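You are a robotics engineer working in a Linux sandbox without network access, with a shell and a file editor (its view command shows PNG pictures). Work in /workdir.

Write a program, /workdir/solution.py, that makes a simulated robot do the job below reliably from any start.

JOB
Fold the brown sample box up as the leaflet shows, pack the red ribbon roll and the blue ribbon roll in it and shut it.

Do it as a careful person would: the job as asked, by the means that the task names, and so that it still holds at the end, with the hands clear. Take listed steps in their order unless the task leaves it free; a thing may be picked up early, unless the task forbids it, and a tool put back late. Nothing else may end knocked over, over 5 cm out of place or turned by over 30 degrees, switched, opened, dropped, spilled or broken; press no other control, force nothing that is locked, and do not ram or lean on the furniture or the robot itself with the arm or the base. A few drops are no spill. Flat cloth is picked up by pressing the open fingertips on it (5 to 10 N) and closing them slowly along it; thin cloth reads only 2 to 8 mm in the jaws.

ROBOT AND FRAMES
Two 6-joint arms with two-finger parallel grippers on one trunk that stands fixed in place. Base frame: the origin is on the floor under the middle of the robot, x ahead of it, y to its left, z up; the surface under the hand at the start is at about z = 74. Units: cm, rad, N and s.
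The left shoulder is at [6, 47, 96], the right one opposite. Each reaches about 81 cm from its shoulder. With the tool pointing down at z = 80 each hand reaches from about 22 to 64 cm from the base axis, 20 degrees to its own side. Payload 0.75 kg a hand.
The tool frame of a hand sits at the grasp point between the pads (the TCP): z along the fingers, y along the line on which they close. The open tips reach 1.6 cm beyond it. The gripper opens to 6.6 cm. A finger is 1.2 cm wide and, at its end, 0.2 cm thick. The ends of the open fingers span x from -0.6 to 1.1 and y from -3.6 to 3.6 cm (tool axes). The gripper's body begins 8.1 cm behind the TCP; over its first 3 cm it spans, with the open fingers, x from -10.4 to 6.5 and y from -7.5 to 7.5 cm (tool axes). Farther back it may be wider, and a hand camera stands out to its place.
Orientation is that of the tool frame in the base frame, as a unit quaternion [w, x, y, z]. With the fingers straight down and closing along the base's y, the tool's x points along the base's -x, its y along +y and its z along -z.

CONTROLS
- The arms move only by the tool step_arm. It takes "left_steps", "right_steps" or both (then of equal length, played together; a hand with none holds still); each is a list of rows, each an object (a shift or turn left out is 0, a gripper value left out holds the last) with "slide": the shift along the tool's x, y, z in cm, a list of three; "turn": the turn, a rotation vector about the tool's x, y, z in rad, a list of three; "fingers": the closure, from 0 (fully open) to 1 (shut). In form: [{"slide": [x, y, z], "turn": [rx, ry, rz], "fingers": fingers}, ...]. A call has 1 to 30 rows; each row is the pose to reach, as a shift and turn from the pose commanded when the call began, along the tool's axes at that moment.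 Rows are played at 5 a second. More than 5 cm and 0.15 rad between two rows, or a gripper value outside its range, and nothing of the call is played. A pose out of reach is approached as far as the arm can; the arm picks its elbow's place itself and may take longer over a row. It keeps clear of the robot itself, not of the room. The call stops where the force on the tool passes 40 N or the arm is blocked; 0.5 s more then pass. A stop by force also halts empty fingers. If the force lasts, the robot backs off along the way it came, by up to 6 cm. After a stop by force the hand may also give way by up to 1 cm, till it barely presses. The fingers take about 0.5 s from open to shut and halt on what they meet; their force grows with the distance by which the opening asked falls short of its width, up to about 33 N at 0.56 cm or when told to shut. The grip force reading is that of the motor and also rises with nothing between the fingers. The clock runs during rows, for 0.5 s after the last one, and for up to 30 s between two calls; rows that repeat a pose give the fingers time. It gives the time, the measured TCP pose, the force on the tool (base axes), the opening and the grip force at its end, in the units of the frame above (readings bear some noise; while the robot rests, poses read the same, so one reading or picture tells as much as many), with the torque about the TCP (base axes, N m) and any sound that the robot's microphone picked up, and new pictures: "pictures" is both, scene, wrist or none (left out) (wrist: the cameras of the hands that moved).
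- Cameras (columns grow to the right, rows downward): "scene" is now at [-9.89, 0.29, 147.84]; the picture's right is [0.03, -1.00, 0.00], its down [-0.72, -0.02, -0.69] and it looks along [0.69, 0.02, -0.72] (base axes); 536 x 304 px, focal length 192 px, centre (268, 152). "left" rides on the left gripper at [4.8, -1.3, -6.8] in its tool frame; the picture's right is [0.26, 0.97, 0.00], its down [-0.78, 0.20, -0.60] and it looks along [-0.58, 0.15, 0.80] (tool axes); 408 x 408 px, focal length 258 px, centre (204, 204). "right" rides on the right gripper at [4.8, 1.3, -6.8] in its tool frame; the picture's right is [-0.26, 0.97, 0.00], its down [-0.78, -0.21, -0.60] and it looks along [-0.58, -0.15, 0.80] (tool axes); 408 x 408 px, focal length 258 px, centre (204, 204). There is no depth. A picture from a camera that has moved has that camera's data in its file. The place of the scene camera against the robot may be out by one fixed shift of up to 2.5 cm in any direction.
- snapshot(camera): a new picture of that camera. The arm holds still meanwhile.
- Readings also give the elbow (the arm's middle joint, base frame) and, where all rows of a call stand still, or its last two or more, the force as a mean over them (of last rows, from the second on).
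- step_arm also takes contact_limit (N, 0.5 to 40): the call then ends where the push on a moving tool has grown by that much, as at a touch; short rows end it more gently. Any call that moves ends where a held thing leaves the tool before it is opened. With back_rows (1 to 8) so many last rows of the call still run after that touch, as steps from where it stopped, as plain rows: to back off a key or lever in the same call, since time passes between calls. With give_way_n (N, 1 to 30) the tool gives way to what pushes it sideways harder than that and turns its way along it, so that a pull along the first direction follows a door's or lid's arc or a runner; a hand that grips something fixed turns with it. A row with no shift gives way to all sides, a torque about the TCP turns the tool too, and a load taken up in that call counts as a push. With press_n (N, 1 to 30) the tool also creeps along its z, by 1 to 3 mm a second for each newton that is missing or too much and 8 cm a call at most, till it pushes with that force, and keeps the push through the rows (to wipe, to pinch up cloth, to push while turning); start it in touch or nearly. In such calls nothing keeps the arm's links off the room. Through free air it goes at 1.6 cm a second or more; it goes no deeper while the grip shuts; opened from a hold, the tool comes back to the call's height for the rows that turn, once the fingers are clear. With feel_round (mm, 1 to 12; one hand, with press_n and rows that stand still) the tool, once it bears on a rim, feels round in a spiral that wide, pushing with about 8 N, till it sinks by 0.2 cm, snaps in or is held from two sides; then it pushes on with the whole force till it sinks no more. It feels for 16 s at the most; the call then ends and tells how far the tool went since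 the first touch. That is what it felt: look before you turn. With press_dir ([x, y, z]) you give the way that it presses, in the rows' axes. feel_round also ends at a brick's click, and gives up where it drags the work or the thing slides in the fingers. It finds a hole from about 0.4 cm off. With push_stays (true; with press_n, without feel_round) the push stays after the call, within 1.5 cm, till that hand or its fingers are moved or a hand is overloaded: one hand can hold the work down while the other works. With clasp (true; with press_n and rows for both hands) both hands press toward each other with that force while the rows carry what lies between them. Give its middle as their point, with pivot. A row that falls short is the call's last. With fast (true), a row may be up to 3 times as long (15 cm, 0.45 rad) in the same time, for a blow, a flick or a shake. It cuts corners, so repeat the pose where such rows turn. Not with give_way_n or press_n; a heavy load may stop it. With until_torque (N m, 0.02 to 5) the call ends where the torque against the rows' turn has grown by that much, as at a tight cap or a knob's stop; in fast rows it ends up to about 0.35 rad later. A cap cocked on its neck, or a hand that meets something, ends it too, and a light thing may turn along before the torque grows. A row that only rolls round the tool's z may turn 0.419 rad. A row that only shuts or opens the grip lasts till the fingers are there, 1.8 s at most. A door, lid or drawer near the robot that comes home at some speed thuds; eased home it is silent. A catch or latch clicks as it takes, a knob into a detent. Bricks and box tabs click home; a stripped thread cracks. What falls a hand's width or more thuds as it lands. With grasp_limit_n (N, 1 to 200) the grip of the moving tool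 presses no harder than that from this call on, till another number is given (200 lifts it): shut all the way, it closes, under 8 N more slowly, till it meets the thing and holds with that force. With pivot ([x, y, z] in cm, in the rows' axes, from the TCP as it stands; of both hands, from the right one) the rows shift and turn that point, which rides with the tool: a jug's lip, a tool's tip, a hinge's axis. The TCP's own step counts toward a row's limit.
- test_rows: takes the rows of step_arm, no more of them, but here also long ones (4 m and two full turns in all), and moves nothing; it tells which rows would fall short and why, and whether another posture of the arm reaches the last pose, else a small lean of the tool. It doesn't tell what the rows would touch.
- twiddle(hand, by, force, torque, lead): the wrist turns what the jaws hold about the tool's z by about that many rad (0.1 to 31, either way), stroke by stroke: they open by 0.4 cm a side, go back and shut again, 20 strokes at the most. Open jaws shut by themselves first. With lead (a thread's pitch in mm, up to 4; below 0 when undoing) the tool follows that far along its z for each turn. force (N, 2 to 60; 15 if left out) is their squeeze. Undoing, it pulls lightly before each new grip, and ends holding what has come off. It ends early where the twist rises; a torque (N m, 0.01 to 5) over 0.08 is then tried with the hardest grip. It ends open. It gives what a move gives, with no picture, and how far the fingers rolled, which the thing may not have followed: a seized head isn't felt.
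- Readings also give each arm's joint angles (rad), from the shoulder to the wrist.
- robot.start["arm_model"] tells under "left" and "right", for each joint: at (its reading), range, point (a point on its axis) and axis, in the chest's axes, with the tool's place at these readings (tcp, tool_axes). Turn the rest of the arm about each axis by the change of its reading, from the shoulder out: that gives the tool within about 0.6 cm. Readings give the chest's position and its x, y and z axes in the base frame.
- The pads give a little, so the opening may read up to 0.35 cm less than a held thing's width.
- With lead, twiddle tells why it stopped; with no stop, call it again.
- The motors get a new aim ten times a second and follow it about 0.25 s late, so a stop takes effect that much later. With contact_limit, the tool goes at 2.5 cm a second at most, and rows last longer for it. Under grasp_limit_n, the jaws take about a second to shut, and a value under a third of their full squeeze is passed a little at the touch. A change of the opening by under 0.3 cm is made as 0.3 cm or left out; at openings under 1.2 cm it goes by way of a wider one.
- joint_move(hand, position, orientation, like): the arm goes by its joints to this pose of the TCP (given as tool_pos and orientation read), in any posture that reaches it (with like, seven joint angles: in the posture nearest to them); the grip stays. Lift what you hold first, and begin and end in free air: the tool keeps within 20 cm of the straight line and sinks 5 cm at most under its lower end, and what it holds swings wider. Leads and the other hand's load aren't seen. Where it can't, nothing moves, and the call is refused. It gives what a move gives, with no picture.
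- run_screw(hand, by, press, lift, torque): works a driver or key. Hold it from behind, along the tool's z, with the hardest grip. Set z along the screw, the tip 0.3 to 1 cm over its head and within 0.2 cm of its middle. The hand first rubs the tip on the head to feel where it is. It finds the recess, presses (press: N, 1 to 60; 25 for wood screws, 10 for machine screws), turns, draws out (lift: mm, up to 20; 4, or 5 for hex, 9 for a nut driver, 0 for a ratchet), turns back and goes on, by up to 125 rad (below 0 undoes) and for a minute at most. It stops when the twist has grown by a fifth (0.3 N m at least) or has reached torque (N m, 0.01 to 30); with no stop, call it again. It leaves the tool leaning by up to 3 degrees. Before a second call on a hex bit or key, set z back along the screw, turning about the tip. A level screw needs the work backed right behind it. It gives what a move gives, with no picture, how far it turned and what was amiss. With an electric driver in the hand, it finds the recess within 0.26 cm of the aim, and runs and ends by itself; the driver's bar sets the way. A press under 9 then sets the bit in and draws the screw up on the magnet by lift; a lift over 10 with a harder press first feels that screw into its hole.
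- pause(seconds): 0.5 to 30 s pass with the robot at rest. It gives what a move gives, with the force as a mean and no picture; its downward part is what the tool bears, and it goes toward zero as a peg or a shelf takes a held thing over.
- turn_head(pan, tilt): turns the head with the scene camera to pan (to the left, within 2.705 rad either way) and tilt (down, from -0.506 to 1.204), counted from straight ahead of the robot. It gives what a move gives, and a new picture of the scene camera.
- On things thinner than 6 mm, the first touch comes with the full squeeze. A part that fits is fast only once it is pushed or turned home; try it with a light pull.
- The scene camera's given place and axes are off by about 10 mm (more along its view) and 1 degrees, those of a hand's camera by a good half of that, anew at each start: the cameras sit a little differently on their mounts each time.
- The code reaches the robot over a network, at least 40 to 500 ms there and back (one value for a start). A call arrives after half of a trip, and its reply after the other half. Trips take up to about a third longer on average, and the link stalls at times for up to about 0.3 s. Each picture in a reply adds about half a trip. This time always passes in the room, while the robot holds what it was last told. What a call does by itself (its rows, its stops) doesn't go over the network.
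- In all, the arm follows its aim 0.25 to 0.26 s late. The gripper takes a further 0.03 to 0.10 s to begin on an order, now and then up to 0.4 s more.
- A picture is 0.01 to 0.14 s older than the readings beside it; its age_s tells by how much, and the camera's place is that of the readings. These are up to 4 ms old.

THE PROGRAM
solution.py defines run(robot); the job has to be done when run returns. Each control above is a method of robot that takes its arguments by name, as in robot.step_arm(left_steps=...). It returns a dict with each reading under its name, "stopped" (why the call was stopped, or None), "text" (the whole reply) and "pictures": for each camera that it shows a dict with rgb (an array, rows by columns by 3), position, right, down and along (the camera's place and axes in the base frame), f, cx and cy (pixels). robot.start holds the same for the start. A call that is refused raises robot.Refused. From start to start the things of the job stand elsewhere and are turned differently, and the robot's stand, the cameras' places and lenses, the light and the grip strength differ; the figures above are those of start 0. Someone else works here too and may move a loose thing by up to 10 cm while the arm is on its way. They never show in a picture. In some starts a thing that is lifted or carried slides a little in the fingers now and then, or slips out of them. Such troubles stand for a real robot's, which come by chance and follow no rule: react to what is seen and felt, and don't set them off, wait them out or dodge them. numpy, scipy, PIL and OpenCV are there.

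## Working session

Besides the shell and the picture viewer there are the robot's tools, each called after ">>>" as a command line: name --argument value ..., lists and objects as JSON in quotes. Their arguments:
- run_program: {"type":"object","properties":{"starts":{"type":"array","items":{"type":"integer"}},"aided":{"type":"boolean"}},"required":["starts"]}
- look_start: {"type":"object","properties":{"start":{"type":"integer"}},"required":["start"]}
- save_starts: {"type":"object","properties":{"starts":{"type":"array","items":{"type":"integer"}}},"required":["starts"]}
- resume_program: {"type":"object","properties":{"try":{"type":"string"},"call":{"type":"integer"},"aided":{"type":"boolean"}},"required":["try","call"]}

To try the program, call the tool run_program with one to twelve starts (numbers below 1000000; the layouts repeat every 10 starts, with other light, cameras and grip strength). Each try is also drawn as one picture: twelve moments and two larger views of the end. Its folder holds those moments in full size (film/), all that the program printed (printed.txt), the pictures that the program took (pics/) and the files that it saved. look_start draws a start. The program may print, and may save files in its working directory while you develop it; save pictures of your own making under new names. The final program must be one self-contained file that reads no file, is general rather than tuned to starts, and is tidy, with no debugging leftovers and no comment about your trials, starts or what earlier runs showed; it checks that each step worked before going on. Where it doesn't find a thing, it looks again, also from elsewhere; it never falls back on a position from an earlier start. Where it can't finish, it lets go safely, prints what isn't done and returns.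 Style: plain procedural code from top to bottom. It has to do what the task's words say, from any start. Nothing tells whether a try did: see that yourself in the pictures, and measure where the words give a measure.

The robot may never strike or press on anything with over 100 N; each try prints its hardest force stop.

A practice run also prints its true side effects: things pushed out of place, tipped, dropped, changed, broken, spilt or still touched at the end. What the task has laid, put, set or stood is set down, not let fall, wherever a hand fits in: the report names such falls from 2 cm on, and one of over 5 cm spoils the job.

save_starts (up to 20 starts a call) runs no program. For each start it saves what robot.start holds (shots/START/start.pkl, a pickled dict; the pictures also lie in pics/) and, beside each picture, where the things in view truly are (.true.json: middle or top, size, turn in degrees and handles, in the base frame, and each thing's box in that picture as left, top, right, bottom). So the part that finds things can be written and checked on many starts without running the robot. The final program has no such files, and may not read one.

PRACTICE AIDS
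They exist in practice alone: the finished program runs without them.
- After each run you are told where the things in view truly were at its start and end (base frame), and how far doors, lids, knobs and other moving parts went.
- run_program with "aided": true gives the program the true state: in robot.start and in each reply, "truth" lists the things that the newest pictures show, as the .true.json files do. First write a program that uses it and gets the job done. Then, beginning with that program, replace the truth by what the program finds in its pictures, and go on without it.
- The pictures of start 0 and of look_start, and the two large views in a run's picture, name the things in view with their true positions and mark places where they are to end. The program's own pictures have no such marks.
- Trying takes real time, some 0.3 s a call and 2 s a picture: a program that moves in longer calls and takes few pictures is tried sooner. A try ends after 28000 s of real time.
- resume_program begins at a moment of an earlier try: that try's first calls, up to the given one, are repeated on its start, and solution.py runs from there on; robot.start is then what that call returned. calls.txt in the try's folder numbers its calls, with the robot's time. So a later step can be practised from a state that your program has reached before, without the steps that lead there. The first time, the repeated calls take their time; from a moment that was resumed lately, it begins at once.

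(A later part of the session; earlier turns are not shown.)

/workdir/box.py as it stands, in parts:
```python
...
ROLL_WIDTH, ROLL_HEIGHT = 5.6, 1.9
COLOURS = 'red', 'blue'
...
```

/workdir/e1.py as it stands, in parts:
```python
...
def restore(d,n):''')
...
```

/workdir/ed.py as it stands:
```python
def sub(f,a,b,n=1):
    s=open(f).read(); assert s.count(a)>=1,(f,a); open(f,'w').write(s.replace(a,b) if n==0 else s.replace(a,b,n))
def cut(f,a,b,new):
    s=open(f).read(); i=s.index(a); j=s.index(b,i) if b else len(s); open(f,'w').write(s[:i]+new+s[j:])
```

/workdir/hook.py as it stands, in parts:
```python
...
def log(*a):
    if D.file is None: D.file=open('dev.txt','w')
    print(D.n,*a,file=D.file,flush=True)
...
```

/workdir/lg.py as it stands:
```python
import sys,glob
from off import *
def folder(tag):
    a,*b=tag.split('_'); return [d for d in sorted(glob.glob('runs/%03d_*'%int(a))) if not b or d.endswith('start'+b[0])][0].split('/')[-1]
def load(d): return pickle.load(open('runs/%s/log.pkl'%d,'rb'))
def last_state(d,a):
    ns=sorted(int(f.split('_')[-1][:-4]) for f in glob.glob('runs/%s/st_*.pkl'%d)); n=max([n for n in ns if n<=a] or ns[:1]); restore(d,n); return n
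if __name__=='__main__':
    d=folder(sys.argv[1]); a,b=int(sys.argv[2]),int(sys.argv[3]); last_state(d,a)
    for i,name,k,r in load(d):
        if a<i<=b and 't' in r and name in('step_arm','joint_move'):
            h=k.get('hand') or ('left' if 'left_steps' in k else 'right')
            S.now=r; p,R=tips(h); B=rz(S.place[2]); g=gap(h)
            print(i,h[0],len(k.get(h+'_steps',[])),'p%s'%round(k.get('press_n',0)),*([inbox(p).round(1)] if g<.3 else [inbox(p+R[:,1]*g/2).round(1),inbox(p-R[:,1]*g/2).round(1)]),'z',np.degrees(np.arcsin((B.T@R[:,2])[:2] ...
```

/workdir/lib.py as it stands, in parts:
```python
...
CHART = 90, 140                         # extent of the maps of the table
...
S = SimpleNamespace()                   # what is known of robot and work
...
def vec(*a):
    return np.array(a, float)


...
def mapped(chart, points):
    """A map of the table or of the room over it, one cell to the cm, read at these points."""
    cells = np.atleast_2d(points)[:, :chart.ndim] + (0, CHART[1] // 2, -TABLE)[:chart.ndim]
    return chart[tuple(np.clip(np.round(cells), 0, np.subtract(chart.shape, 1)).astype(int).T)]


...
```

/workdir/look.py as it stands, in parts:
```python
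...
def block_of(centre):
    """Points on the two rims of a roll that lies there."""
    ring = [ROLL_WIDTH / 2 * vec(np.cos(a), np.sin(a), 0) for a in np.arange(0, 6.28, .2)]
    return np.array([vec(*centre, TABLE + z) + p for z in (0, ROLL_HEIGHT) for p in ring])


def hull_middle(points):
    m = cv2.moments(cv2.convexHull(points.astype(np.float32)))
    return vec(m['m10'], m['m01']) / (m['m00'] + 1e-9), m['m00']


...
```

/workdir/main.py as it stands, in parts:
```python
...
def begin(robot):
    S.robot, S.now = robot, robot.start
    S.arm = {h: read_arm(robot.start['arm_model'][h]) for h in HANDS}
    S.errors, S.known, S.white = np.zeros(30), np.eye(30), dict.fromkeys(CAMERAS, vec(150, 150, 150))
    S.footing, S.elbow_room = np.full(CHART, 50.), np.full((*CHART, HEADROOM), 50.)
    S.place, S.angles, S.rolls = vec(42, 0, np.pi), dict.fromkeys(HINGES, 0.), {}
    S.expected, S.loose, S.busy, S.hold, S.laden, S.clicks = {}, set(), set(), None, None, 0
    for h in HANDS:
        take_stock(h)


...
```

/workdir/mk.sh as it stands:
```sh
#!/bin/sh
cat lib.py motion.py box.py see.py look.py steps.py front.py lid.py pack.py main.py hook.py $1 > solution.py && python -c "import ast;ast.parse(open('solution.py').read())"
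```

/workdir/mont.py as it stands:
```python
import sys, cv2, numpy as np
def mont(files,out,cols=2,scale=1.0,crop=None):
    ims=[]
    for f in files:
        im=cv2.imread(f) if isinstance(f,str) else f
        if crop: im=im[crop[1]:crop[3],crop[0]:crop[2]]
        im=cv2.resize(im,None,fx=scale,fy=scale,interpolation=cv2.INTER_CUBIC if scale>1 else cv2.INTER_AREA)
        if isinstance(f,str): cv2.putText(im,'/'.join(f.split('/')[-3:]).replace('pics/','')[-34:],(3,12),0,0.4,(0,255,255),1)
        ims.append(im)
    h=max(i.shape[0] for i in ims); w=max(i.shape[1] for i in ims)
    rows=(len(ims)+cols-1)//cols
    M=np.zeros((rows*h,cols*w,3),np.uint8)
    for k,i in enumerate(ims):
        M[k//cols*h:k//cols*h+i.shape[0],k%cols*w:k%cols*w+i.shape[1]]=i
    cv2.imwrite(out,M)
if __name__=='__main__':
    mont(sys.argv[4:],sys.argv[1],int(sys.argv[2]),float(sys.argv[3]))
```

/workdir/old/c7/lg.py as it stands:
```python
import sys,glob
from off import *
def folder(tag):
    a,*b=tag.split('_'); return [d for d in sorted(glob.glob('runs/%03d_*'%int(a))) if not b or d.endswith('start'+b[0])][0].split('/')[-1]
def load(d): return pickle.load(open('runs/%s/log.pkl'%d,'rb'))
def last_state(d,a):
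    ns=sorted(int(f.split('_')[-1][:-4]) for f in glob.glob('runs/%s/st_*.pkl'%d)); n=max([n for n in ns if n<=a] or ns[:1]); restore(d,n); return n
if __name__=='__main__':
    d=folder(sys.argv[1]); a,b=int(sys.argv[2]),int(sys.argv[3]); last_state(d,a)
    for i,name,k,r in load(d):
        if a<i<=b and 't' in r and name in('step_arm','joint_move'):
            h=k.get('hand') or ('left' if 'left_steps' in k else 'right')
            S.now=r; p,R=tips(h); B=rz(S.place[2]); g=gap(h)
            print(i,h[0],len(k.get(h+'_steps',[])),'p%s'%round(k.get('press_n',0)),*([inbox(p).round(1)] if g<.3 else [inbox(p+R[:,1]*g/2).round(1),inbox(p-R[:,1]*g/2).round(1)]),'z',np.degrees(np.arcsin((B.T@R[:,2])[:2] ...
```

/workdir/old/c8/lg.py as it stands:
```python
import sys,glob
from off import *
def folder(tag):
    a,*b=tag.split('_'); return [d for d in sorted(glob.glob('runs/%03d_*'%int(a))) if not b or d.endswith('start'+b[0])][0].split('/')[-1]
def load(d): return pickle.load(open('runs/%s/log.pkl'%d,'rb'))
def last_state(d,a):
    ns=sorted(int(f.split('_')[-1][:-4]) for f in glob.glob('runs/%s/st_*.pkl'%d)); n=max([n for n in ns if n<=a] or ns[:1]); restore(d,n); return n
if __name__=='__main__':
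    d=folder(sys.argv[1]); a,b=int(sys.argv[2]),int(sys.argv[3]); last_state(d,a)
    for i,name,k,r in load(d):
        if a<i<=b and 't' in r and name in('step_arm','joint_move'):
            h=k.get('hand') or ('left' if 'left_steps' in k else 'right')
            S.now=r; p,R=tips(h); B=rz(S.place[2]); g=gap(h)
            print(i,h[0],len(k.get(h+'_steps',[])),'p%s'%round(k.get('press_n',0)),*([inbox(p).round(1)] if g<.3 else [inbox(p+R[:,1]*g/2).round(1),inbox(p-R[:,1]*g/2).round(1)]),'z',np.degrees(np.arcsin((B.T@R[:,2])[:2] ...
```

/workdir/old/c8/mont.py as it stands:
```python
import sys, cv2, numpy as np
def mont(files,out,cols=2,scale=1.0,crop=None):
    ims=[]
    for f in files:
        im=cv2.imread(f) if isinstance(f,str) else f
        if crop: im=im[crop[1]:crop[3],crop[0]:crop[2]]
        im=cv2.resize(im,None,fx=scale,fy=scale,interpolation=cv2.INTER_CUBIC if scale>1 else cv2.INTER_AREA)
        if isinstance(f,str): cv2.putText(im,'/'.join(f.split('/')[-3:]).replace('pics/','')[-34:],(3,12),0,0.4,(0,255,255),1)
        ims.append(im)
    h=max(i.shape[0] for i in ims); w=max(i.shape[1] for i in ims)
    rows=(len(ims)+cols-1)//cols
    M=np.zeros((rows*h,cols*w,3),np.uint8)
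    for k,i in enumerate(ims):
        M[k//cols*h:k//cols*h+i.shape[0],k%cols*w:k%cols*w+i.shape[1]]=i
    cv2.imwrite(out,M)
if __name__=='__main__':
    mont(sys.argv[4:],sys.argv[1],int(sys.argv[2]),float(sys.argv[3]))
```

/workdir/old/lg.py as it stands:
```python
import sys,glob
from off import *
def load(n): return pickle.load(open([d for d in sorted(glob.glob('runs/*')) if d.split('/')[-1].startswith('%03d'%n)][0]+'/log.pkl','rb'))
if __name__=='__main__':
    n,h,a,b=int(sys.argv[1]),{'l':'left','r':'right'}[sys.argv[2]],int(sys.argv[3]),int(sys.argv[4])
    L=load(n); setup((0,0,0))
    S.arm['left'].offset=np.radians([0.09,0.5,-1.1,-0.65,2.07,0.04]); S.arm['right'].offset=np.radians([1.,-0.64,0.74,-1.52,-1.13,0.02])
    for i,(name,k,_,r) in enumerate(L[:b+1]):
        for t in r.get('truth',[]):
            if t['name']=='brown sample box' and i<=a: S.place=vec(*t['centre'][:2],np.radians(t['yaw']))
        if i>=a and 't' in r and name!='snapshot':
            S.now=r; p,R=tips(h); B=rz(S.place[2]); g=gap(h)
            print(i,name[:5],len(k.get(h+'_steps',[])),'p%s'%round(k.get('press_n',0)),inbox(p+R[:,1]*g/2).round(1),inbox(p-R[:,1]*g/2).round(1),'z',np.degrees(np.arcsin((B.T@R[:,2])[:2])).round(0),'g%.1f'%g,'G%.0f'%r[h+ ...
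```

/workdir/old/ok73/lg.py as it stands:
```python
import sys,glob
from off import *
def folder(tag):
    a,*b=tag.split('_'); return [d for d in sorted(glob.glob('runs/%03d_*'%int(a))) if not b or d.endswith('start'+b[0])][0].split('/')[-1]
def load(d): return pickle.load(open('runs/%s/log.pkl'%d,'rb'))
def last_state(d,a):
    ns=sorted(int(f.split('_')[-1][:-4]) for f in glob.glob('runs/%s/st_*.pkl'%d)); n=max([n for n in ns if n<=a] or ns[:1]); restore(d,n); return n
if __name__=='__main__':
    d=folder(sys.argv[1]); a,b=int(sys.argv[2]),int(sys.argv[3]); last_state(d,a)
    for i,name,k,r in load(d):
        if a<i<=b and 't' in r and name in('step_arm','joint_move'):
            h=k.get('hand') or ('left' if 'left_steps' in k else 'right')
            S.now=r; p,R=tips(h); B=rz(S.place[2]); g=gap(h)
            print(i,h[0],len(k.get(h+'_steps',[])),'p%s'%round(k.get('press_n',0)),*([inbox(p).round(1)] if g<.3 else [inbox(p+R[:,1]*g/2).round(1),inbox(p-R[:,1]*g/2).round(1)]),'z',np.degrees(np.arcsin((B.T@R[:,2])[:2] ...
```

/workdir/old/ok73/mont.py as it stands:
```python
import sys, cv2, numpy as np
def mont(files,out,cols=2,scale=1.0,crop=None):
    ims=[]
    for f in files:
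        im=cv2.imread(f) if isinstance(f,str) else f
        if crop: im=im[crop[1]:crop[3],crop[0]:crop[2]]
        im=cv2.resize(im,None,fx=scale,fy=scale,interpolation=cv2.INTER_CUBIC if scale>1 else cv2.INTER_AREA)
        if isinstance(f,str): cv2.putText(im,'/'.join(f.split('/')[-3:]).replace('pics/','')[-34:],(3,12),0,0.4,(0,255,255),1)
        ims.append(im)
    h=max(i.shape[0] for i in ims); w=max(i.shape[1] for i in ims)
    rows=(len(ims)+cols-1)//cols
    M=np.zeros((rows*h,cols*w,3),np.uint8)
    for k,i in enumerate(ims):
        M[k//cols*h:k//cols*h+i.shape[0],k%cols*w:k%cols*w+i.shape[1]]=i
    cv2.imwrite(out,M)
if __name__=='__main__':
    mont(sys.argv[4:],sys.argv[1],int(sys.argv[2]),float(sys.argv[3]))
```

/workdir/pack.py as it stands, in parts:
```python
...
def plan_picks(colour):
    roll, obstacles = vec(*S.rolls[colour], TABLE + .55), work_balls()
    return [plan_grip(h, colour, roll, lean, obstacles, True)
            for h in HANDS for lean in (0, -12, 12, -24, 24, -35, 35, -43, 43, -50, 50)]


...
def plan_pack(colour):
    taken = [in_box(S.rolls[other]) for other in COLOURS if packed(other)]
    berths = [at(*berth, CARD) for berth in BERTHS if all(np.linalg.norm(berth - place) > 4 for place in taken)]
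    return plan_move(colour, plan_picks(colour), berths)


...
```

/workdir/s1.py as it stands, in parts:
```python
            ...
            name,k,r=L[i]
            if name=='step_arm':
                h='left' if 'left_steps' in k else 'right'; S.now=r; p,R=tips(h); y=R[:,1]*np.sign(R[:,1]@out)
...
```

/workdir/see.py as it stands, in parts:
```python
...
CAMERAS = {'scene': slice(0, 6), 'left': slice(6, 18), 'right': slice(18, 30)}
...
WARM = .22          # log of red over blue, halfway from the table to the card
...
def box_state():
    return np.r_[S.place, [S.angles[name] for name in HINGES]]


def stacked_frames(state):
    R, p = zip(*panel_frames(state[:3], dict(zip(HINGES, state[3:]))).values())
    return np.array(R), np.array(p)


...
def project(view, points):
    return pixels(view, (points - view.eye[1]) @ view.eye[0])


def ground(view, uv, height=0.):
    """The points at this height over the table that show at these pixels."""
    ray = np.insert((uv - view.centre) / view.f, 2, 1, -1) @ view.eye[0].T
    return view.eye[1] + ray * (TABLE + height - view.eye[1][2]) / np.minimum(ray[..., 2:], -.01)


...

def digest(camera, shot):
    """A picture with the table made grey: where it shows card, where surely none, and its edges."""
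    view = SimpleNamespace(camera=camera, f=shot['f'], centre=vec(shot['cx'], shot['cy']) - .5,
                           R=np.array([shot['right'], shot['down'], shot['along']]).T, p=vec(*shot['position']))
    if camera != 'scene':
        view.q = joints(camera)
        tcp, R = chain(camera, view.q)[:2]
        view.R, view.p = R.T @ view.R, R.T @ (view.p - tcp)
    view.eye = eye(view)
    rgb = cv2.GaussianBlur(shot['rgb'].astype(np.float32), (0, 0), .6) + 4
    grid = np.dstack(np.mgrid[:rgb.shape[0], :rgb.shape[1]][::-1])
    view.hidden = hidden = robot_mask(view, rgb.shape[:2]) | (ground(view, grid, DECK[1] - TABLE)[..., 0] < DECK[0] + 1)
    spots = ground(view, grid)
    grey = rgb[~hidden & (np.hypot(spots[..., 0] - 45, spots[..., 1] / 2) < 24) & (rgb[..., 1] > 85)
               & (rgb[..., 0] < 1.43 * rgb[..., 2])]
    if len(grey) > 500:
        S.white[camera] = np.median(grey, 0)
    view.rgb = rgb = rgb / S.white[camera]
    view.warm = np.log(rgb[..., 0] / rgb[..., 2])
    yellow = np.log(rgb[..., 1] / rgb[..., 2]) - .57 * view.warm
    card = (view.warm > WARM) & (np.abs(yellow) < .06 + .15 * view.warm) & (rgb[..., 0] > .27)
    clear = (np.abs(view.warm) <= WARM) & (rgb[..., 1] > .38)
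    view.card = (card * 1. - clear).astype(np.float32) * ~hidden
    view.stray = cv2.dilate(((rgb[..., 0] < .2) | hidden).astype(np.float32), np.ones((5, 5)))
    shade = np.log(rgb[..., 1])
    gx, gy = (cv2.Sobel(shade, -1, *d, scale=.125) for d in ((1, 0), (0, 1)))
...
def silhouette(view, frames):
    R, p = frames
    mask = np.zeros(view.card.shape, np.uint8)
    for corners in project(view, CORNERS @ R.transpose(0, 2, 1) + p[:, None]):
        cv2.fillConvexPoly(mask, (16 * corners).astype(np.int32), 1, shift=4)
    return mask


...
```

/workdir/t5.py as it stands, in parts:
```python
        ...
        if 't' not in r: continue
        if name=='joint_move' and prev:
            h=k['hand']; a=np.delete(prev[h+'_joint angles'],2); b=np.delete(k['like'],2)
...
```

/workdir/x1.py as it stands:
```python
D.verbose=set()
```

```bash
cd /workdir && cat > f1.py <<'E'
import sys
from lg import *
from mont import mont
d=folder(sys.argv[1]); a,b=int(sys.argv[2]),int(sys.argv[3]); last_state(d,a)
ims=[]
for i,name,k,r in load(d):
    if 't' in r: S.now=r
    if a<i<=b and name=='snapshot':
        c=k['camera']; v=digest(c,r['pictures'][c])
        T=[t for t in r['truth']]
        im=r['pictures'][c]['rgb'][...,::-1].copy()
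        m=np.zeros_like(im); m[v.card>0]=(0,160,255); m[v.card<0]=(200,200,200); m[v.hidden]=(90,0,0)
        print(i,c,S.white[c].round(),'card',(v.card>0).sum()/v.scale**2)
        ims+= [im,m]
mont(ims,'v/f1.png',4,.7)
E
python f1.py 82_106 528 533
```

```text
531 scene [137. 141. 133.] card 958.0167664466464
532 left [149. 148. 121.] card 0.3303947075196153
533 right [104. 108. 101.] card 1291.03607273764
```

View /workdir/v/f1.png

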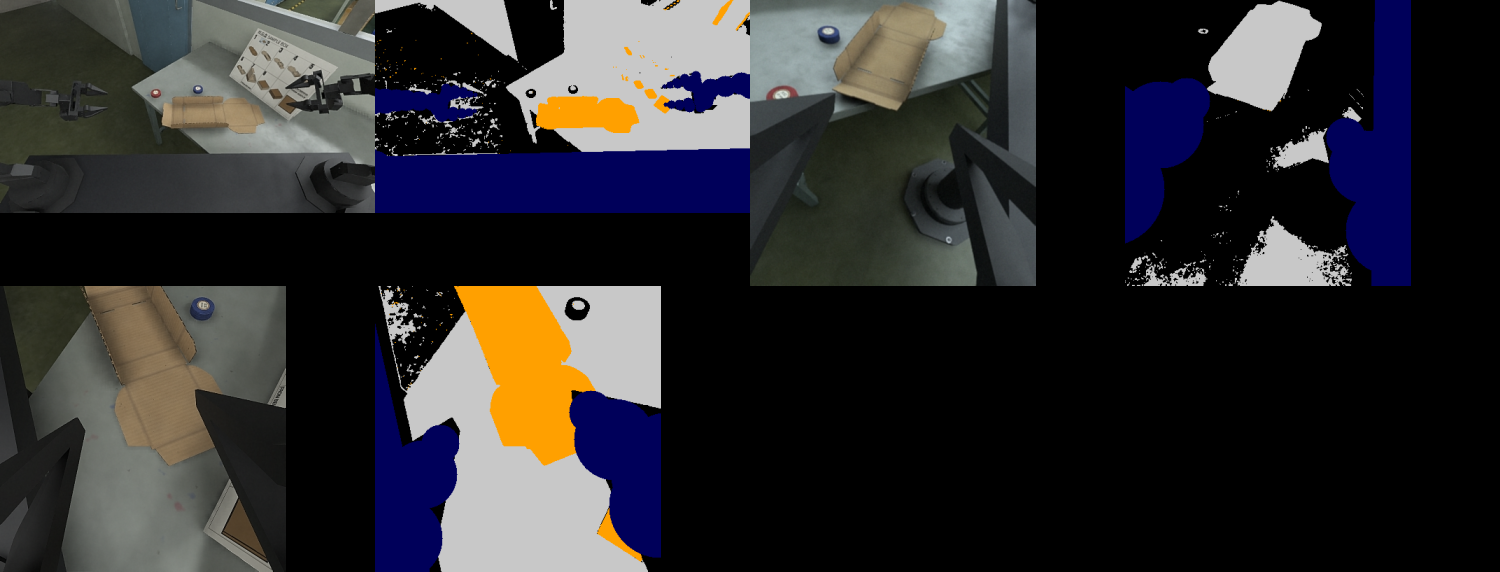

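```bash
cd /workdir && ls runs | cut -d_ -f1 | uniq -c | tail -12 | tr '\n' ' '; du -sh runs; df -h . | tail -1; nproc; cat > f2.py <<'E'
import sys
from lg import *
from multiprocessing import Pool
def one(d):
    try: L=load(d)
    except Exception: return d,[]
    ns=sorted(int(f.split('_')[-1][:-4]) for f in glob.glob('runs/%s/st_*.pkl'%d))
    if not ns: return d,[]
    out=[];cur=None
    for i,name,k,r in L:
        n=min([n for n in ns if n>=i] or ns[-1:])
        if i<ns[0]: n=ns[0]
        if name=='snapshot' and (i in range(n-2,n+1) or i<64):
            if n!=cur: restore(d,n); cur=n
        if 't' in r: now=r
        if name=='snapshot' and (i in range(n-2,n+1) or i<64):
            S.now=now
            c=k['camera']; shot=r['pictures'][c]; v=digest(c,shot)
            rgb=v.rgb*S.white[c]
            grid=np.dstack(np.mgrid[:rgb.shape[0],:rgb.shape[1]][::-1]); spots=ground(v,grid)
            sil=silhouette(v,stacked_frames(box_state()))
            big=cv2.dilate(sil,np.ones((15,15),np.uint8))>0; small=cv2.erode(sil,np.ones((9,9),np.uint8))>0
            top=(mapped(S.footing,spots.reshape(-1,3)).reshape(sil.shape)>3)&(mapped(S.elbow_room[...,0],spots.reshape(-1,3)).reshape(sil.shape)>3)&(np.hypot(spots[...,0]-45,spots[...,1]/2)<24)
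            t=rgb[top&~big&~v.hidden]; cd=rgb[small&~v.hidden]
            if len(t)>500 and len(cd)>200: out.append((i,c,S.white[c].copy(),np.median(t,0),np.median(cd,0)))
    return d,out
if __name__=='__main__':
    ds=[d.split('/')[-1] for r in sys.argv[1:] for d in sorted(glob.glob('runs/%03d_*'%int(r)))]
    with Pool(4) as p: R=p.map(one,ds)
    pickle.dump(R,open('f2.pkl','wb'))
    w=lambda a: np.log(a[...,0]/a[...,2])
    for d,o in R:
        s=d
        for c in CAMERAS:
            a=np.array([x[2:] for x in o if x[1]==c])
            if len(a): s+=' | %s G %3.0f-%3.0f w %5.2f±%.2f card %.2f err %.2f'%(c[0],a[:,1,1].min(),a[:,1,1].max(),np.median(w(a[:,1])),w(a[:,1]).std(),np.median(w(a[:,2])-w(a[:,1])),np.abs(w(a[:,0])-w(a[:,1])).max())
        print(s)
E
time python f2.py 78 82
```

```text
      1 071       3 072       3 073       5 074      10 075      10 076      12 077      12 078      12 079      12 080      10 081      10 082 19G	runs
/dev/vda        252G   20G   62G  25% /
2
078_start47 | s G 162-180 w  0.10±0.00 card 0.41 err 0.01 | l G 130-164 w  0.10±0.00 card 0.41 err 0.02 | r G 112-210 w  0.10±0.01 card 0.41 err 0.02
078_start50 | s G 152-167 w  0.04±0.00 card 0.40 err 0.06 | l G 117-155 w  0.10±0.01 card 0.45 err 0.02 | r G 134-172 w  0.08±0.01 card 0.40 err 0.05
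078_start51 | s G 115-132 w  0.15±0.00 card 0.43 err 0.01 | l G 102-136 w  0.15±0.04 card 0.44 err 0.29 | r G 116-149 w  0.17±0.03 card 0.43 err 0.12
078_start52 | s G 116-130 w  0.12±0.00 card 0.42 err 0.01 | l G 138-192 w  0.12±0.02 card 0.41 err 0.11 | r G 121-160 w  0.12±0.01 card 0.42 err 0.05
078_start53 | s G 137-159 w  0.15±0.01 card 0.42 err 0.02 | l G 135-189 w  0.13±0.01 card 0.43 err 0.02 | r G 126-185 w  0.14±0.01 card 0.42 err 0.02
078_start54 | s G 120-136 w  0.20±0.00 card 0.42 err 0.01 | l G 108-157 w  0.12±0.01 card 0.42 err 0.04 | r G 119-162 w  0.14±0.01 card 0.42 err 0.03
078_start55 | s G 162-186 w  0.24±0.00 card 0.41 err 0.01 | l G 129-159 w  0.31±0.05 card 0.42 err 0.38 | r G 138-182 w  0.17±0.07 card 0.43 err 0.34
078_start56 | s G 146-156 w  0.11±0.00 card 0.41 err 0.02 | l G 118-154 w  0.10±0.01 card 0.44 err 0.02 | r G  98-133 w  0.14±0.00 card 0.42 err 0.01
078_start57 | s G 142-158 w  0.17±0.00 card 0.41 err 0.01 | l G 125-169 w  0.17±0.02 card 0.43 err 0.13 | r G  95-171 w  0.13±0.01 card 0.42 err 0.04
078_start58 | s G 130-159 w  0.16±0.01 card 0.42 err 0.03 | l G 128-165 w  0.12±0.00 card 0.42 err 0.02 | r G 119-172 w  0.10±0.01 card 0.42 err 0.02
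078_start60 | s G 144-154 w  0.19±0.00 card 0.42 err 0.02 | l G 139-173 w  0.11±0.01 card 0.46 err 0.03 | r G 106-138 w  0.25±0.00 card 0.42 err 0.01
078_start66 | s G 167-180 w  0.14±0.00 card 0.40 err 0.02 | l G 136-179 w  0.09±0.01 card 0.43 err 0.02 | r G 121-148 w  0.12±0.01 card 0.40 err 0.02
082_start106 | s G 147-148 w  0.00±0.00 card 0.40 err 0.02 | l G 121-197 w -0.09±0.04 card 0.41 err 0.37 | r G  80-116 w  0.04±0.01 card 0.40 err 0.03
082_start109 | s G 121-133 w  0.14±0.00 card 0.42 err 0.01 | l G 126-162 w  0.17±0.00 card 0.42 err 0.03 | r G 119-163 w  0.10±0.00 card 0.42 err 0.01
082_start110 | s G 134-153 w  0.09±0.00 card 0.42 err 0.03 | l G 155-201 w  0.07±0.01 card 0.44 err 0.02 | r G 111-137 w  0.13±0.00 card 0.42 err 0.01
082_start112 | s G 110-122 w  0.31±0.00 card 0.42 err 0.00 | l G 109-154 w  0.18±0.03 card 0.43 err 0.19 | r G 122-162 w  0.17±0.01 card 0.42 err 0.06
082_start113 | s G 154-181 w  0.01±0.00 card 0.41 err 0.02 | l G 139-210 w  0.10±0.01 card 0.42 err 0.02 | r G 143-196 w  0.02±0.01 card 0.42 err 0.03
082_start116 | s G 130-139 w  0.21±0.00 card 0.41 err 0.01 | l G 132-182 w  0.13±0.01 card 0.45 err 0.02 | r G  99-139 w  0.12±0.01 card 0.41 err 0.01
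082_start119 | s G 142-159 w  0.11±0.00 card 0.42 err 0.01 | l G 122-162 w  0.16±0.00 card 0.42 err 0.02 | r G 153-205 w -0.00±0.01 card 0.41 err 0.10
082_start120 | s G 128-140 w  0.24±0.00 card 0.42 err 0.02 | l G 123-169 w  0.19±0.01 card 0.45 err 0.02 | r G 112-153 w  0.20±0.00 card 0.41 err 0.01
082_start126 | s G 131-138 w  0.17±0.00 card 0.41 err 0.01 | l G 117-150 w  0.16±0.01 card 0.44 err 0.02 | r G  99-130 w  0.20±0.01 card 0.41 err 0.03
082_start129 | s G 127-141 w  0.13±0.00 card 0.41 err 0.01 | l G 149-187 w  0.13±0.01 card 0.42 err 0.02 | r G 124-161 w  0.06±0.01 card 0.42 err 0.03
real	2m20.427s
user	4m10.972s
sys	0m21.613s
```

```bash
cd /workdir && tail -110 runs/081_start109/calls.txt | awk '{printf "%s:%s:%s ", $1,$2,$4}' | sed 's/step_arm/S/g;s/snapshot/P/g;s/joint_move/J/g'; echo; ls runs/081_start109/pics | grep png | tail -45 | tr '\n' ' '; sed -n 1,104p steps.py; grep -n "def arrange" -A42 steps.py
```

```text
1105:1722.8:S 1106:1723.9:pause 1107:1724.0:P 1108:1724.2:P 1109:1724.4:P 1110:1727.5:J 1111:1727.7:P 1112:1730.6:S 1113:1732.4:S 1114:1734.6:S 1115:1736.0:S 1116:1737.4:S 1117:1738.6:S 1118:1739.7:pause 1119:1739.8:P 1120:1740.0:P 1121:1742.2:J 1122:1744.3:S 1123:1746.1:S 1124:1748.1:S 1125:1750.1:S 1126:1752.1:S 1127:1754.2:S 1128:1756.4:S 1129:1759.1:S 1130:1761.4:S 1131:1763.6:S 1132:1766.7:S 1133:1768.7:S 1134:1770.3:S 1135:1772.7:J 1136:1773.8:pause 1137:1773.8:P 1138:1774.0:P 1139:1776.8:S 1140:1778.6:S 1141:1779.5:J 1142:1781.5:J 1143:1782.9:S 1144:1784.0:pause 1145:1784.1:P 1146:1784.3:P 1147:1784.5:P 1148:1789.4:J 1149:1789.5:P 1150:1790.8:S 1151:1790.9:P 1152:1792.6:S 1153:1793.4:S 1154:1795.0:S 1155:1798.0:S 1156:1799.5:S 1157:1802.1:S 1158:1805.5:J 1159:1806.9:S 1160:1808.1:pause 1161:1808.2:P 1162:1808.4:P 1163:1808.6:P 1164:1834.4:pause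 1165:1834.5:P 1166:1834.6:P 1167:1834.8:P 1168:1840.0:J 1169:1840.1:P 1170:1841.4:S 1171:1841.5:P 1172:1843.3:S 1173:1844.2:S 1174:1845.8:S 1175:1847.9:S 1176:1849.5:S 1177:1851.1:S 1178:1852.7:S 1179:1854.3:S 1180:1855.9:S 1181:1857.5:S 1182:1859.1:S 1183:1860.6:S 1184:1861.8:S 1185:1863.2:S 1186:1865.0:S 1187:1867.6:J 1188:1868.7:pause 1189:1868.8:P 1190:1869.0:P 1191:1869.2:P 1192:1886.8:pause 1193:1887.0:P 1194:1887.2:P 1195:1887.4:P 1196:1908.7:pause 1197:1909.0:P 1198:1909.2:P 1199:1909.3:P 1200:1912.8:J 1201:1912.9:P 1202:1914.2:S 1203:1914.3:P 1204:1915.6:S 1205:1918.2:S 1206:1920.5:J 1207:1921.6:pause 1208:1921.7:P 1209:1921.9:P 1210:1922.0:P 1211:1947.8:pause 1212:1947.9:P 1213:1948.1:P 1214:1948.3:P 
694_left.png 750_scene.png 751_left.png 752_right.png 754_scene.png 777_scene.png 778_left.png 779_right.png 781_scene.png 801_scene.png 802_left.png 803_right.png 806_scene.png 827_scene.png 828_left.png 829_right.png 831_scene.png 851_scene.png 852_left.png 853_right.png 855_scene.png 882_scene.png 883_left.png 884_right.png 886_scene.png 897_scene.png 898_left.png 899_right.png 901_scene.png 911_scene.png 912_left.png 913_right.png 915_scene.png 943_scene.png 944_left.png 945_right.png 947_scene.png 967_scene.png 968_left.png 969_right.png 971_scene.png 991_scene.png 992_left.png 993_right.png 995_scene.png 

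# ---------------------------------------------------------------- placing the work within reach

AMPLE = 1.5         # more margin than this is no better
EASY = .7           # a plan with this score needs no better place


def arrive(h, tip, R):
    """Go to where a piece of work begins, and make sure that the box is still there."""
    if OTHER[h] not in S.busy:
        park(OTHER[h])
    travel(h, tip, R)
    if not S.busy and box_moved():
        raise Upset


def approach(h, tip, R, opening, stop=1.):
    """From above down to just over that pose."""
    arrive(h, tip + 9 * UP, R)
    if abs(gap(h) - opening) > 1.5:
        nudge(h, gaps=opening)
    follow(h, [(tip + stop * UP, R)], 1.5, gaps=opening)


def leanings(h, point, leans, turns=(0, 90, 180, 270), side=0):
    """Orientations that point down, and by these angles away from the shoulder."""
    away = about(UP, side) @ unit((point - S.arm[h].shoulder) * (1, 1, 0))
    for lean in leans:
        for turn in turns:
            yield lean, about(np.cross(away, UP), lean) @ frame(-UP, about(UP, turn) @ away)


def option(margin, drawback=0., **details):
    """One way to do a piece of work. It scores its least margin, less a share for what speaks against it."""
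    margin = min(margin, AMPLE)
    return SimpleNamespace(margin=margin, score=margin - drawback * max(margin, 0) / AMPLE, **details)


def best_of(options):
    return max(options, key=lambda c: c.score, default=option(-9))


def depend(plan, part):
    """A plan is no better than this part of it."""
    plan.margin, plan.score = min(plan.margin, part.margin), min(plan.score, part.score)
    return part


def feasible(plan):
    if plan.margin < 0:
        raise Upset
    return plan


def haul(h, shift, press):
    """Drag the pinned card along."""
    goal = tips(h)[0] + shift
    for _ in range(4):
        left = (goal - tips(h)[0]) * (1, 1, 0)
        far = np.linalg.norm(left)
        if far < .8:
            break
        slide(h, left * (1 + .5 / far), press, int(far / .9) + 2, hold=1)


def drag(shift):
    obstacles, choices = work_balls(), []
    for h in HANDS:
        for y in (0, -3, 3):
            point = at(0, y, CARD)
            for lean, R in leanings(h, point, (0, 15, 30)):
                margin = min(comfort(h, [(point, R)], 0, obstacles),
                             comfort(h, [(point + shift, R)], 0, obstacles + (*shift, 0)))
                choices.append(option(margin, (lean + abs(y)) / 60, h=h, pose=(point, R)))
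    plan = feasible(best_of(choices))
    approach(plan.h, *plan.pose, 0)
    bear_down(plan.h, 8)
    before = tips(plan.h)[0]
    haul(plan.h, shift, 8)
    S.place[:2] += (tips(plan.h)[0] - before)[:2]
    lift(plan.h, 9)


def footprint(place):
    """Points all round the box, if it stood there."""
    R, p = stacked_frames(np.r_[place, box_state()[3:]])
    return np.einsum('nij,nj->ni', R[RIM_PANEL], RIM_POINT) + p[RIM_PANEL]


def places_between(start, goal, count=5):
    turn = (goal[2] - start[2] + np.pi) % (2 * np.pi) - np.pi
    return np.linspace(start, (goal[0], goal[1], start[2] + turn), count)


def room_at(place, rolls):
    """The box's least margin there to the table's edge, the leaflet and these rolls."""
    rim = footprint(place)
    margins = [mapped(S.footing, rim[RIM_PANEL == 0]).min() - 1, mapped(S.elbow_room, rim).min() - 2.5]
    return min(margins + [np.linalg.norm(rim[:, :2] - roll, axis=1).min() - 4.5 for roll in rolls])


def has_room(start, goal, rolls):
    least = min(room_at(start, rolls), 0)
154:def arrange(planner, *arguments):
155-    """A plan for the next piece of work; the box is moved first if it lies awkwardly."""
156-    plan = planner(*arguments)
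157-    if plan.score >= EASY:
158-        return plan
159-    place, best, goal = S.place.copy(), plan.score + .25, None
160-    loose = [centre for colour, centre in S.rolls.items() if not packed(colour)]
161-    middle, turns = (work_place(), (0, -.17, .17, -.35, .35)) if standing_sides() else (place, (0,))
162-    steps = [vec(x, y, turn) for x in range(-12, 13, 3) for y in range(-12, 13, 3) for turn in turns]
163-    steps = sorted(((np.linalg.norm(step * (1, 1, 20)), step) for step in steps), key=lambda s: s[0])
164-    for far, step in islice((s for s in steps if has_room(place, middle + s[1], loose)), 120):
165-        if goal is not None and best > EASY + .2 - far / 20:
166-            break
167-        S.place = middle + step
168-        score = planner(*arguments).score - far / 40
169-        if score > best:
170-            best, goal = score, S.place
171-    S.place = place
172-    if goal is not None:
173-        if standing_sides() and plan_carry(standing_sides(), goal).score > .3:
174-            carry(goal)
175-        else:
176-            drag((goal - place) * (1, 1, 0))
177-        look()
178-        plan = planner(*arguments)
179-    return feasible(plan)
180-
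181-
182-def erect(side):
183-    """A side that has sagged outward is gripped upright; the crease's friction keeps it there."""
184-    take_side(arrange(plan_carry, [side]))
185-
186-
187-# ---------------------------------------------------------------- raising a panel with one hand
188-# One fingertip pins the card inside the crease, the other takes the panel's edge, and the hand
189-# rolls about the first. Card springs back by a good third, so it takes several strokes.
190-
191-PIN = 23            # N
192-SQUEEZE = 17        # N
193-ROLL = 36           # degrees
194-BEND_ROLL = 34
195-
196-
```

```bash
cd /workdir && grep -n "def comfort" -A16 box.py steps.py look.py lib.py motion.py | cut -d- -f2- ; grep -n "def work_balls" -A14 box.py | cut -d- -f2-; cat > f3.py <<'E'
import sys
from lg import *
from mont import mont
ims=[]
for tag in sys.argv[1:]:
    d=folder(tag)
    n=[int(l.split()[0]) for l in open('runs/%s/dev.txt'%d) if 'move_roll' in l][-2]
    last_state(d,n)
    for c in COLOURS:
        p=plan_picks(c)
        print(d,c,S.rolls[c].round(1),'room %.1f'%mapped(S.elbow_room[...,0],S.rolls[c])[0],' '.join('%s%d:%.1f'%(x.h[0],x.lean,x.margin) for x in p if x.margin>-2),'pack %.1f'%plan_pack(c).margin)
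    im=np.zeros((*CHART,3),np.uint8); im[S.footing>0]=90
    hgt=(S.elbow_room==0).sum(2); im[hgt>0]=np.c_[0*hgt[hgt>0],6*hgt[hgt>0],255+0*hgt[hgt>0]]
    for c in S.rolls.values(): cv2.circle(im,(int(c[1]+70),int(c[0])),2,(255,200,0),-1)
    ims.append(cv2.resize(im[::-1,::-1],None,fx=3,fy=3,interpolation=0))
mont(ims,'v/f3.png',3,1)
E
python f3.py 82_109 82_119 82_129 82_112 82_113 82_116
```

```text
box.py:91:def comfort(h, poses, opening, obstacles, other=None):
92-    """The least margin (cm, or tenths of a rad) along these poses."""
93-    least, last = 9., None
94-    for pose in poses:
95-        q = solve(h, *pose)
96-        least = min(least, 10 * ease(h, q))
97-        if least < 0:
98-            return least
99-        if last is not None and np.abs(q - last).max() > 1.6:
100-            return -1.
101-        last = q
102-        balls = arm_balls(h, q, opening)
103-        least = min(least, room_gap(balls), ball_gap(balls[balls[:, 3] > 1.85], obstacles))
104-        if other is not None:
105-            least = min(least, ball_gap(balls, other) - .4)
106-    return least
79:def work_balls(without=()):
    """Raised card edges and loose rolls, as balls."""
    points = []
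    for name, (R, p) in panel_frames(S.place, S.angles).items():
        if name not in without:
            corners = PANELS[name].outline @ R.T + p
            for a, b in zip(corners, np.roll(corners, 1, 0)):
                points += list(np.linspace(a, b, int(np.linalg.norm(b - a) / 2) + 2))
    balls = [(*p, .2) for p in points if p[2] > TABLE + .8]
    return np.array(balls + [(*p, TABLE, 3.2) for p in S.rolls.values()] + [(0, 0, 0, 0)])


def comfort(h, poses, opening, obstacles, other=None):
    """The least margin (cm, or tenths of a rad) along these poses."""
    least, last = 9., None
082_start109 red [46.  29.6] room 20.8 l0:1.5 l-12:1.5 l12:1.5 l-24:1.5 l24:1.5 l-35:1.5 l35:1.5 l-43:1.5 l43:1.5 l-50:1.3 l50:-0.2 pack 1.5
082_start109 blue [58.3 28.8] room 11.3 l0:1.5 l-12:1.5 l12:1.5 l-24:1.5 l24:1.5 l-35:1.5 l35:1.5 l-43:1.5 l43:1.5 l-50:1.3 l50:-0.0 pack 1.5
082_start119 red [36.5  0.9] room 25.0 l0:1.0 l-12:1.0 l12:0.7 l-24:0.4 l24:0.1 l-35:0.1 l35:0.0 l-43:-0.1 l43:-0.0 l-50:-0.1 l50:-0.2 r0:1.0 r-12:1.1 r12:1.5 r-24:1.3 r24:1.0 r-35:1.3 r35:0.2 r-43:0.3 r43:-0.3 r-50:-0.2 r50:-0.2 pack 1.5
082_start119 blue [55.  59.2] room 2.0 l0:-0.7 l-12:-0.7 l12:-0.6 l-24:-0.7 l24:-0.4 l-35:0.0 l35:1.5 l-43:1.4 l43:1.5 l-50:1.3 l50:-0.2 pack 0.2
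082_start129 red [45.9 29.5] room 20.8 l0:1.5 l-12:1.5 l12:1.5 l-24:1.5 l24:1.5 l-35:1.5 l35:1.5 l-43:1.5 l43:1.5 l-50:1.3 l50:-0.2 pack 1.5
082_start129 blue [58.4 28.7] room 10.6 l0:1.5 l-12:1.5 l12:1.5 l-24:1.5 l24:1.5 l-35:1.5 l35:1.5 l-43:1.5 l43:1.5 l-50:1.3 l50:-0.0 pack 1.5
082_start112 red [32.1 30.4] room 32.7 l0:1.5 l-12:1.5 l12:1.5 l-24:1.5 l24:1.5 l-35:1.5 l35:1.5 l-43:1.5 l43:1.5 l-50:1.3 l50:-0.0 pack 1.5
082_start112 blue [57.6 30. ] room 13.0 l0:1.5 l-12:1.5 l12:1.5 l-24:1.5 l24:1.5 l-35:1.5 l35:1.5 l-43:1.5 l43:1.5 l-50:1.3 l50:-0.2 pack 1.5
082_start113 red [35.4 28.3] room 28.0 l0:1.5 l-12:1.5 l12:1.5 l-24:1.5 l24:1.5 l-35:1.5 l35:1.5 l-43:1.5 l43:1.5 l-50:1.3 l50:-0.2 pack 1.5
082_start113 blue [51.  29.2] room 12.0 l0:1.5 l-12:1.5 l12:1.5 l-24:1.5 l24:1.5 l-35:1.5 l35:1.5 l-43:1.5 l43:1.5 l-50:1.3 l50:-0.2 pack 1.5
082_start116 red [57.9 22.4] room 50.0 l0:1.5 l-12:1.5 l12:1.5 l-24:1.5 l24:1.5 l-35:1.5 l35:1.5 l-43:1.5 l43:1.5 l-50:1.3 l50:-0.2 pack 1.5
082_start116 blue [61.1 -5.5] room 22.8 l-50:-1.6 l50:-1.2 r24:-0.5 r-35:1.2 r35:1.3 r-43:1.4 r43:1.4 r-50:1.3 r50:-0.2 pack 1.0
```

View /workdir/v/f3.png

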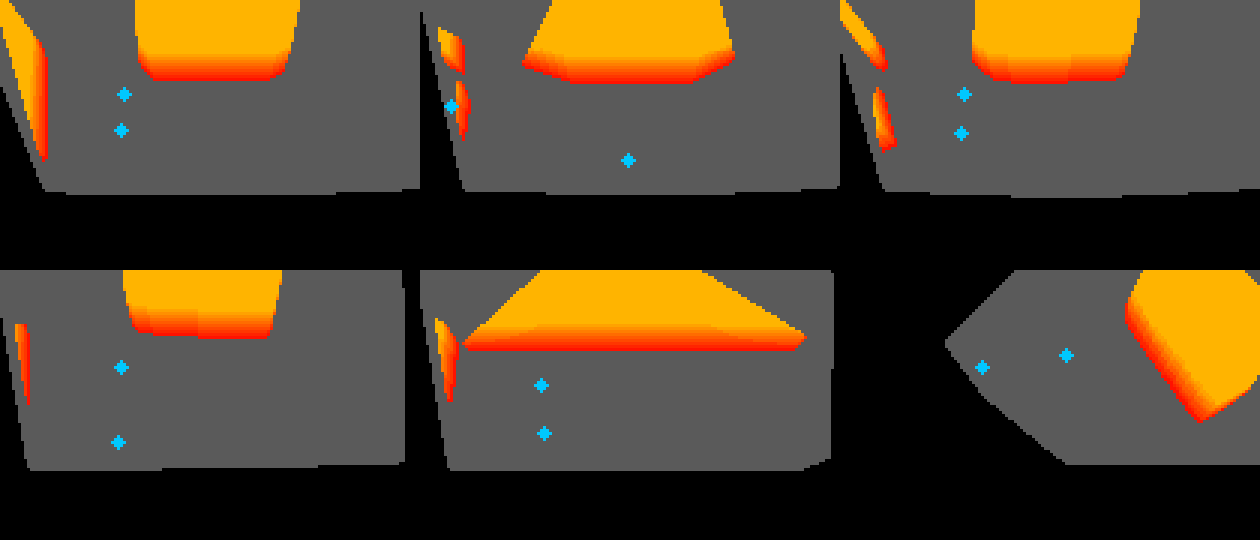

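```bash
cd /workdir && python - <<'E'
from ed import *
cut('see.py',"def digest(camera, shot):",'    """A picture with the table made',
'''def table_colour(colours, last):
    """These pixels show mostly table and card. Whatever the colour cast, the card is warmer by the same step."""
    lit = colours[colours[:, 1] > min(85, .6 * np.percentile(colours[:, 1], 90))]
    warmth = np.log(lit[:, 0] / lit[:, 2])
    casts = np.linspace(-.5, .7, 61)
    table, card = (np.sqrt((np.abs(warmth[::7, None] - casts - step) < .07).mean(0)) for step in (0, 2 * WARM))
    cast = casts[np.argmax(table + card - .3 * np.abs(casts - np.log(last[0] / last[2])))]
    grey = lit[np.abs(warmth - cast) < .15]
    return np.median(grey, 0) if len(grey) > 500 else last


def digest(camera, shot):
''')
cut('see.py',"    grey = rgb[~hidden & (np.hypot(spots","    view.rgb = rgb = rgb / S.white[camera]",
'''    near = ~hidden & (np.hypot(spots[..., 0] - 45, spots[..., 1] / 2) < 24)
    if near.sum() > 500:
        S.white[camera] = table_colour(rgb[near], S.white[camera])
''')
sub('main.py',"dict.fromkeys(CAMERAS, vec(150, 150, 150))","dict.fromkeys(CAMERAS, vec(155, 148, 136))")
E
./mk.sh x1.py
cat > f4.py <<'E'
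import sys
from lg import *
from multiprocessing import Pool
def cands(view,colour):
    red, green, blue = np.log(view.rgb).transpose(2, 0, 1)
    tint = red - np.maximum(green, blue) - (green - blue).clip(0) if colour == 'red' else blue - np.maximum(red, green)
    mask = (tint > (.27 if colour == 'red' else .14)) & (view.rgb.max(2) > .2)
    labels = cv2.connectedComponents(cv2.morphologyEx(mask.astype(np.uint8), cv2.MORPH_CLOSE, np.ones((3, 3))))[1]
    out=[]
    for k in np.flatnonzero(np.bincount(labels.ravel())[1:] > 15) + 1:
        m=labels==k
        blob = np.argwhere(m)[:, None, ::-1] + [(-.4, 0), (.4, 0), (0, -.4), (0, .4)]
        middle, area = hull_middle(blob.reshape(-1, 2))
        centre = seen = ground(view, middle, ROLL_HEIGHT / 2)[:2]
        for _ in range(2):
            model, model_area = hull_middle(project(view, block_of(centre)))
            centre = centre + seen - ground(view, model, ROLL_HEIGHT / 2)[:2]
        size = area / (model_area + 1e-9)
        if 18 < centre[0] < 80 and abs(centre[1]) < 65 and .3 < size < 1.6:
            a=cv2.convexHull(blob.reshape(-1,2).astype(np.float32)); b=cv2.convexHull(project(view,block_of(centre)).astype(np.float32))
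            inter=cv2.intersectConvexConvex(a,b)[0]
            out.append((*centre,size,inter/(area+model_area-inter),np.percentile(tint[m],75),np.median(view.rgb[m].max(1))))
    return out
def one(d):
    L=load(d)
    ns=sorted(int(f.split('_')[-1][:-4]) for f in glob.glob('runs/%s/st_*.pkl'%d))
    out=[];cur=None;white=dict.fromkeys(CAMERAS, vec(155, 148, 136)); W=[]; rolls={}
    for i,name,k,r in L:
        n=min([n for n in ns if n>=i] or ns[-1:])
        if 't' in r: now=r
        for t in r.get('truth',[]):
            if 'roll' in t['name']: rolls[tuple(np.round(t['centre'][:2]))]=i
        if name=='snapshot' and (i in range(n-2,n+1) or i<64 or k['camera']!='scene'):
            if n!=cur: restore(d,n); cur=n
            S.now=now; S.white=white
            c=k['camera']; v=digest(c,r['pictures'][c]); W.append((i,c,white[c].copy()))
            T=[t['centre'][:2] for t in r['truth'] if 'roll' in t['name']]+[p for p,j in rolls.items() if j>i-6]
            for col in COLOURS:
                for x in cands(v,col): out.append((d,i,c,col,min([np.linalg.norm(vec(*t)-x[:2]) for t in T]+[99]),*x))
    return out,(d,W)
if __name__=='__main__':
    ds=[d.split('/')[-1] for r in sys.argv[1:] for d in sorted(glob.glob('runs/%03d_*'%int(r)))]
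    with Pool(2) as p: R=p.map(one,ds)
    pickle.dump(R,open('f4.pkl','wb'))
E
time python f4.py 78 82
python - <<'E'
import pickle,numpy as np
R=pickle.load(open('/workdir/f4.pkl','rb')); old=dict(pickle.load(open('/workdir/f2.pkl','rb')))
w=lambda a: np.log(a[...,0]/a[...,2])
for o,(d,W) in R:
    s=d
    for c in ('scene','left','right'):
        true=np.median([w(x[3]) for x in old[d] if x[1]==c]); a=np.array([x[2] for x in W if x[1]==c])
        s+=' | %s %.2f err %.2f G %d-%d'%(c[0],true,np.abs(w(a)-true).max(),a[:,1].min(),a[:,1].max())
    print(s)
A=[x for o,_ in R for x in o]
for col in ('red','blue'):
  for cam in ('scene','left','right'):
    for good in (1,0):
        a=np.array([x[4:] for x in A if x[3]==col and x[2]==cam and (x[4]<3.5)==good])
        if len(a): print(col,cam,'true ' if good else 'FALSE',len(a),*[n+str(np.percentile(a[:,j],[0,2,50,98,100]).round(2)) for n,j in (('size',3),('iou',4),('tint',5))])
E
```

```text
078_start47 | s 0.10 err 0.01 G 161-178 | l 0.10 err 0.01 G 131-157 | r 0.10 err 0.05 G 109-208
078_start50 | s 0.04 err 0.03 G 149-167 | l 0.10 err 0.03 G 117-154 | r 0.08 err 0.02 G 132-171
078_start51 | s 0.15 err 0.01 G 115-128 | l 0.15 err 0.03 G 103-144 | r 0.17 err 0.02 G 110-141
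078_start52 | s 0.12 err 0.01 G 117-129 | l 0.12 err 0.02 G 140-197 | r 0.12 err 0.02 G 119-159
078_start53 | s 0.15 err 0.01 G 136-157 | l 0.13 err 0.01 G 135-181 | r 0.14 err 0.02 G 123-179
078_start54 | s 0.20 err 0.01 G 121-133 | l 0.12 err 0.02 G 108-157 | r 0.14 err 0.02 G 113-159
078_start55 | s 0.24 err 0.01 G 158-174 | l 0.31 err 0.01 G 129-162 | r 0.17 err 0.03 G 126-177
078_start56 | s 0.11 err 0.02 G 142-153 | l 0.10 err 0.04 G 113-152 | r 0.14 err 0.02 G 95-130
078_start57 | s 0.17 err 0.01 G 141-156 | l 0.17 err 0.02 G 125-168 | r 0.13 err 0.03 G 97-168
078_start58 | s 0.16 err 0.01 G 130-151 | l 0.12 err 0.01 G 129-167 | r 0.10 err 0.03 G 122-169
078_start60 | s 0.19 err 0.02 G 138-153 | l 0.11 err 0.06 G 128-170 | r 0.25 err 0.02 G 103-136
078_start66 | s 0.14 err 0.02 G 159-177 | l 0.09 err 0.03 G 137-176 | r 0.12 err 0.02 G 118-145
082_start106 | s 0.00 err 0.00 G 144-146 | l -0.09 err 0.03 G 124-193 | r 0.04 err 0.02 G 79-115
082_start109 | s 0.14 err 0.01 G 121-131 | l 0.17 err 0.02 G 127-161 | r 0.10 err 0.02 G 118-161
082_start110 | s 0.09 err 0.03 G 129-147 | l 0.07 err 0.03 G 155-199 | r 0.13 err 0.02 G 103-135
082_start112 | s 0.31 err 0.01 G 110-122 | l 0.18 err 0.03 G 111-155 | r 0.17 err 0.02 G 123-153
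082_start113 | s 0.01 err 0.01 G 153-169 | l 0.10 err 0.02 G 139-195 | r 0.02 err 0.03 G 142-187
082_start116 | s 0.21 err 0.02 G 128-136 | l 0.13 err 0.04 G 130-178 | r 0.12 err 0.02 G 98-136
082_start119 | s 0.11 err 0.01 G 141-153 | l 0.16 err 0.02 G 122-166 | r -0.00 err 0.02 G 152-204
082_start120 | s 0.24 err 0.02 G 122-136 | l 0.19 err 0.04 G 121-168 | r 0.20 err 0.02 G 108-153
082_start126 | s 0.17 err 0.02 G 128-135 | l 0.16 err 0.04 G 101-147 | r 0.20 err 0.02 G 93-128
082_start129 | s 0.13 err 0.01 G 129-139 | l 0.13 err 0.02 G 148-183 | r 0.06 err 0.02 G 124-160
red scene true  1237 size[0.59 0.77 0.9  0.98 1.03] iou[0.58 0.77 0.89 0.96 0.97] tint[0.4  0.51 0.61 0.66 0.68]
red left true  918 size[0.3  0.33 0.98 1.02 1.03] iou[0.3  0.33 0.97 0.99 0.99] tint[0.59 0.67 0.71 0.74 0.76]
red right true  174 size[0.32 0.32 0.92 1.02 1.03] iou[0.32 0.32 0.9  0.97 0.98] tint[0.6  0.63 0.68 0.71 0.72]
blue scene true  1207 size[0.31 0.71 0.92 1.05 1.09] iou[0.31 0.69 0.9  0.96 0.96] tint[0.26 0.34 0.38 0.44 0.45]
blue scene FALSE 204 size[0.31 0.32 0.66 1.34 1.6 ] iou[0.26 0.31 0.6  0.78 0.82] tint[0.14 0.14 0.15 0.16 0.17]
blue left true  666 size[0.3  0.44 0.93 1.02 1.05] iou[0.3  0.43 0.92 0.98 0.99] tint[0.4  0.45 0.48 0.52 0.53]
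blue left FALSE 17 size[0.31 0.31 0.71 1.48 1.5 ] iou[0.23 0.24 0.38 0.62 0.63] tint[0.15 0.27 0.62 0.71 0.71]
blue right true  396 size[0.32 0.45 1.01 1.03 1.04] iou[0.32 0.44 0.97 0.98 0.99] tint[0.44 0.46 0.51 0.52 0.53]
blue right FALSE 18 size[0.33 0.35 0.72 1.6  1.6 ] iou[0.24 0.25 0.38 0.59 0.63] tint[0.42 0.43 0.67 0.72 0.72]
real	2m26.395s
user	4m23.062s
sys	0m7.638s
```

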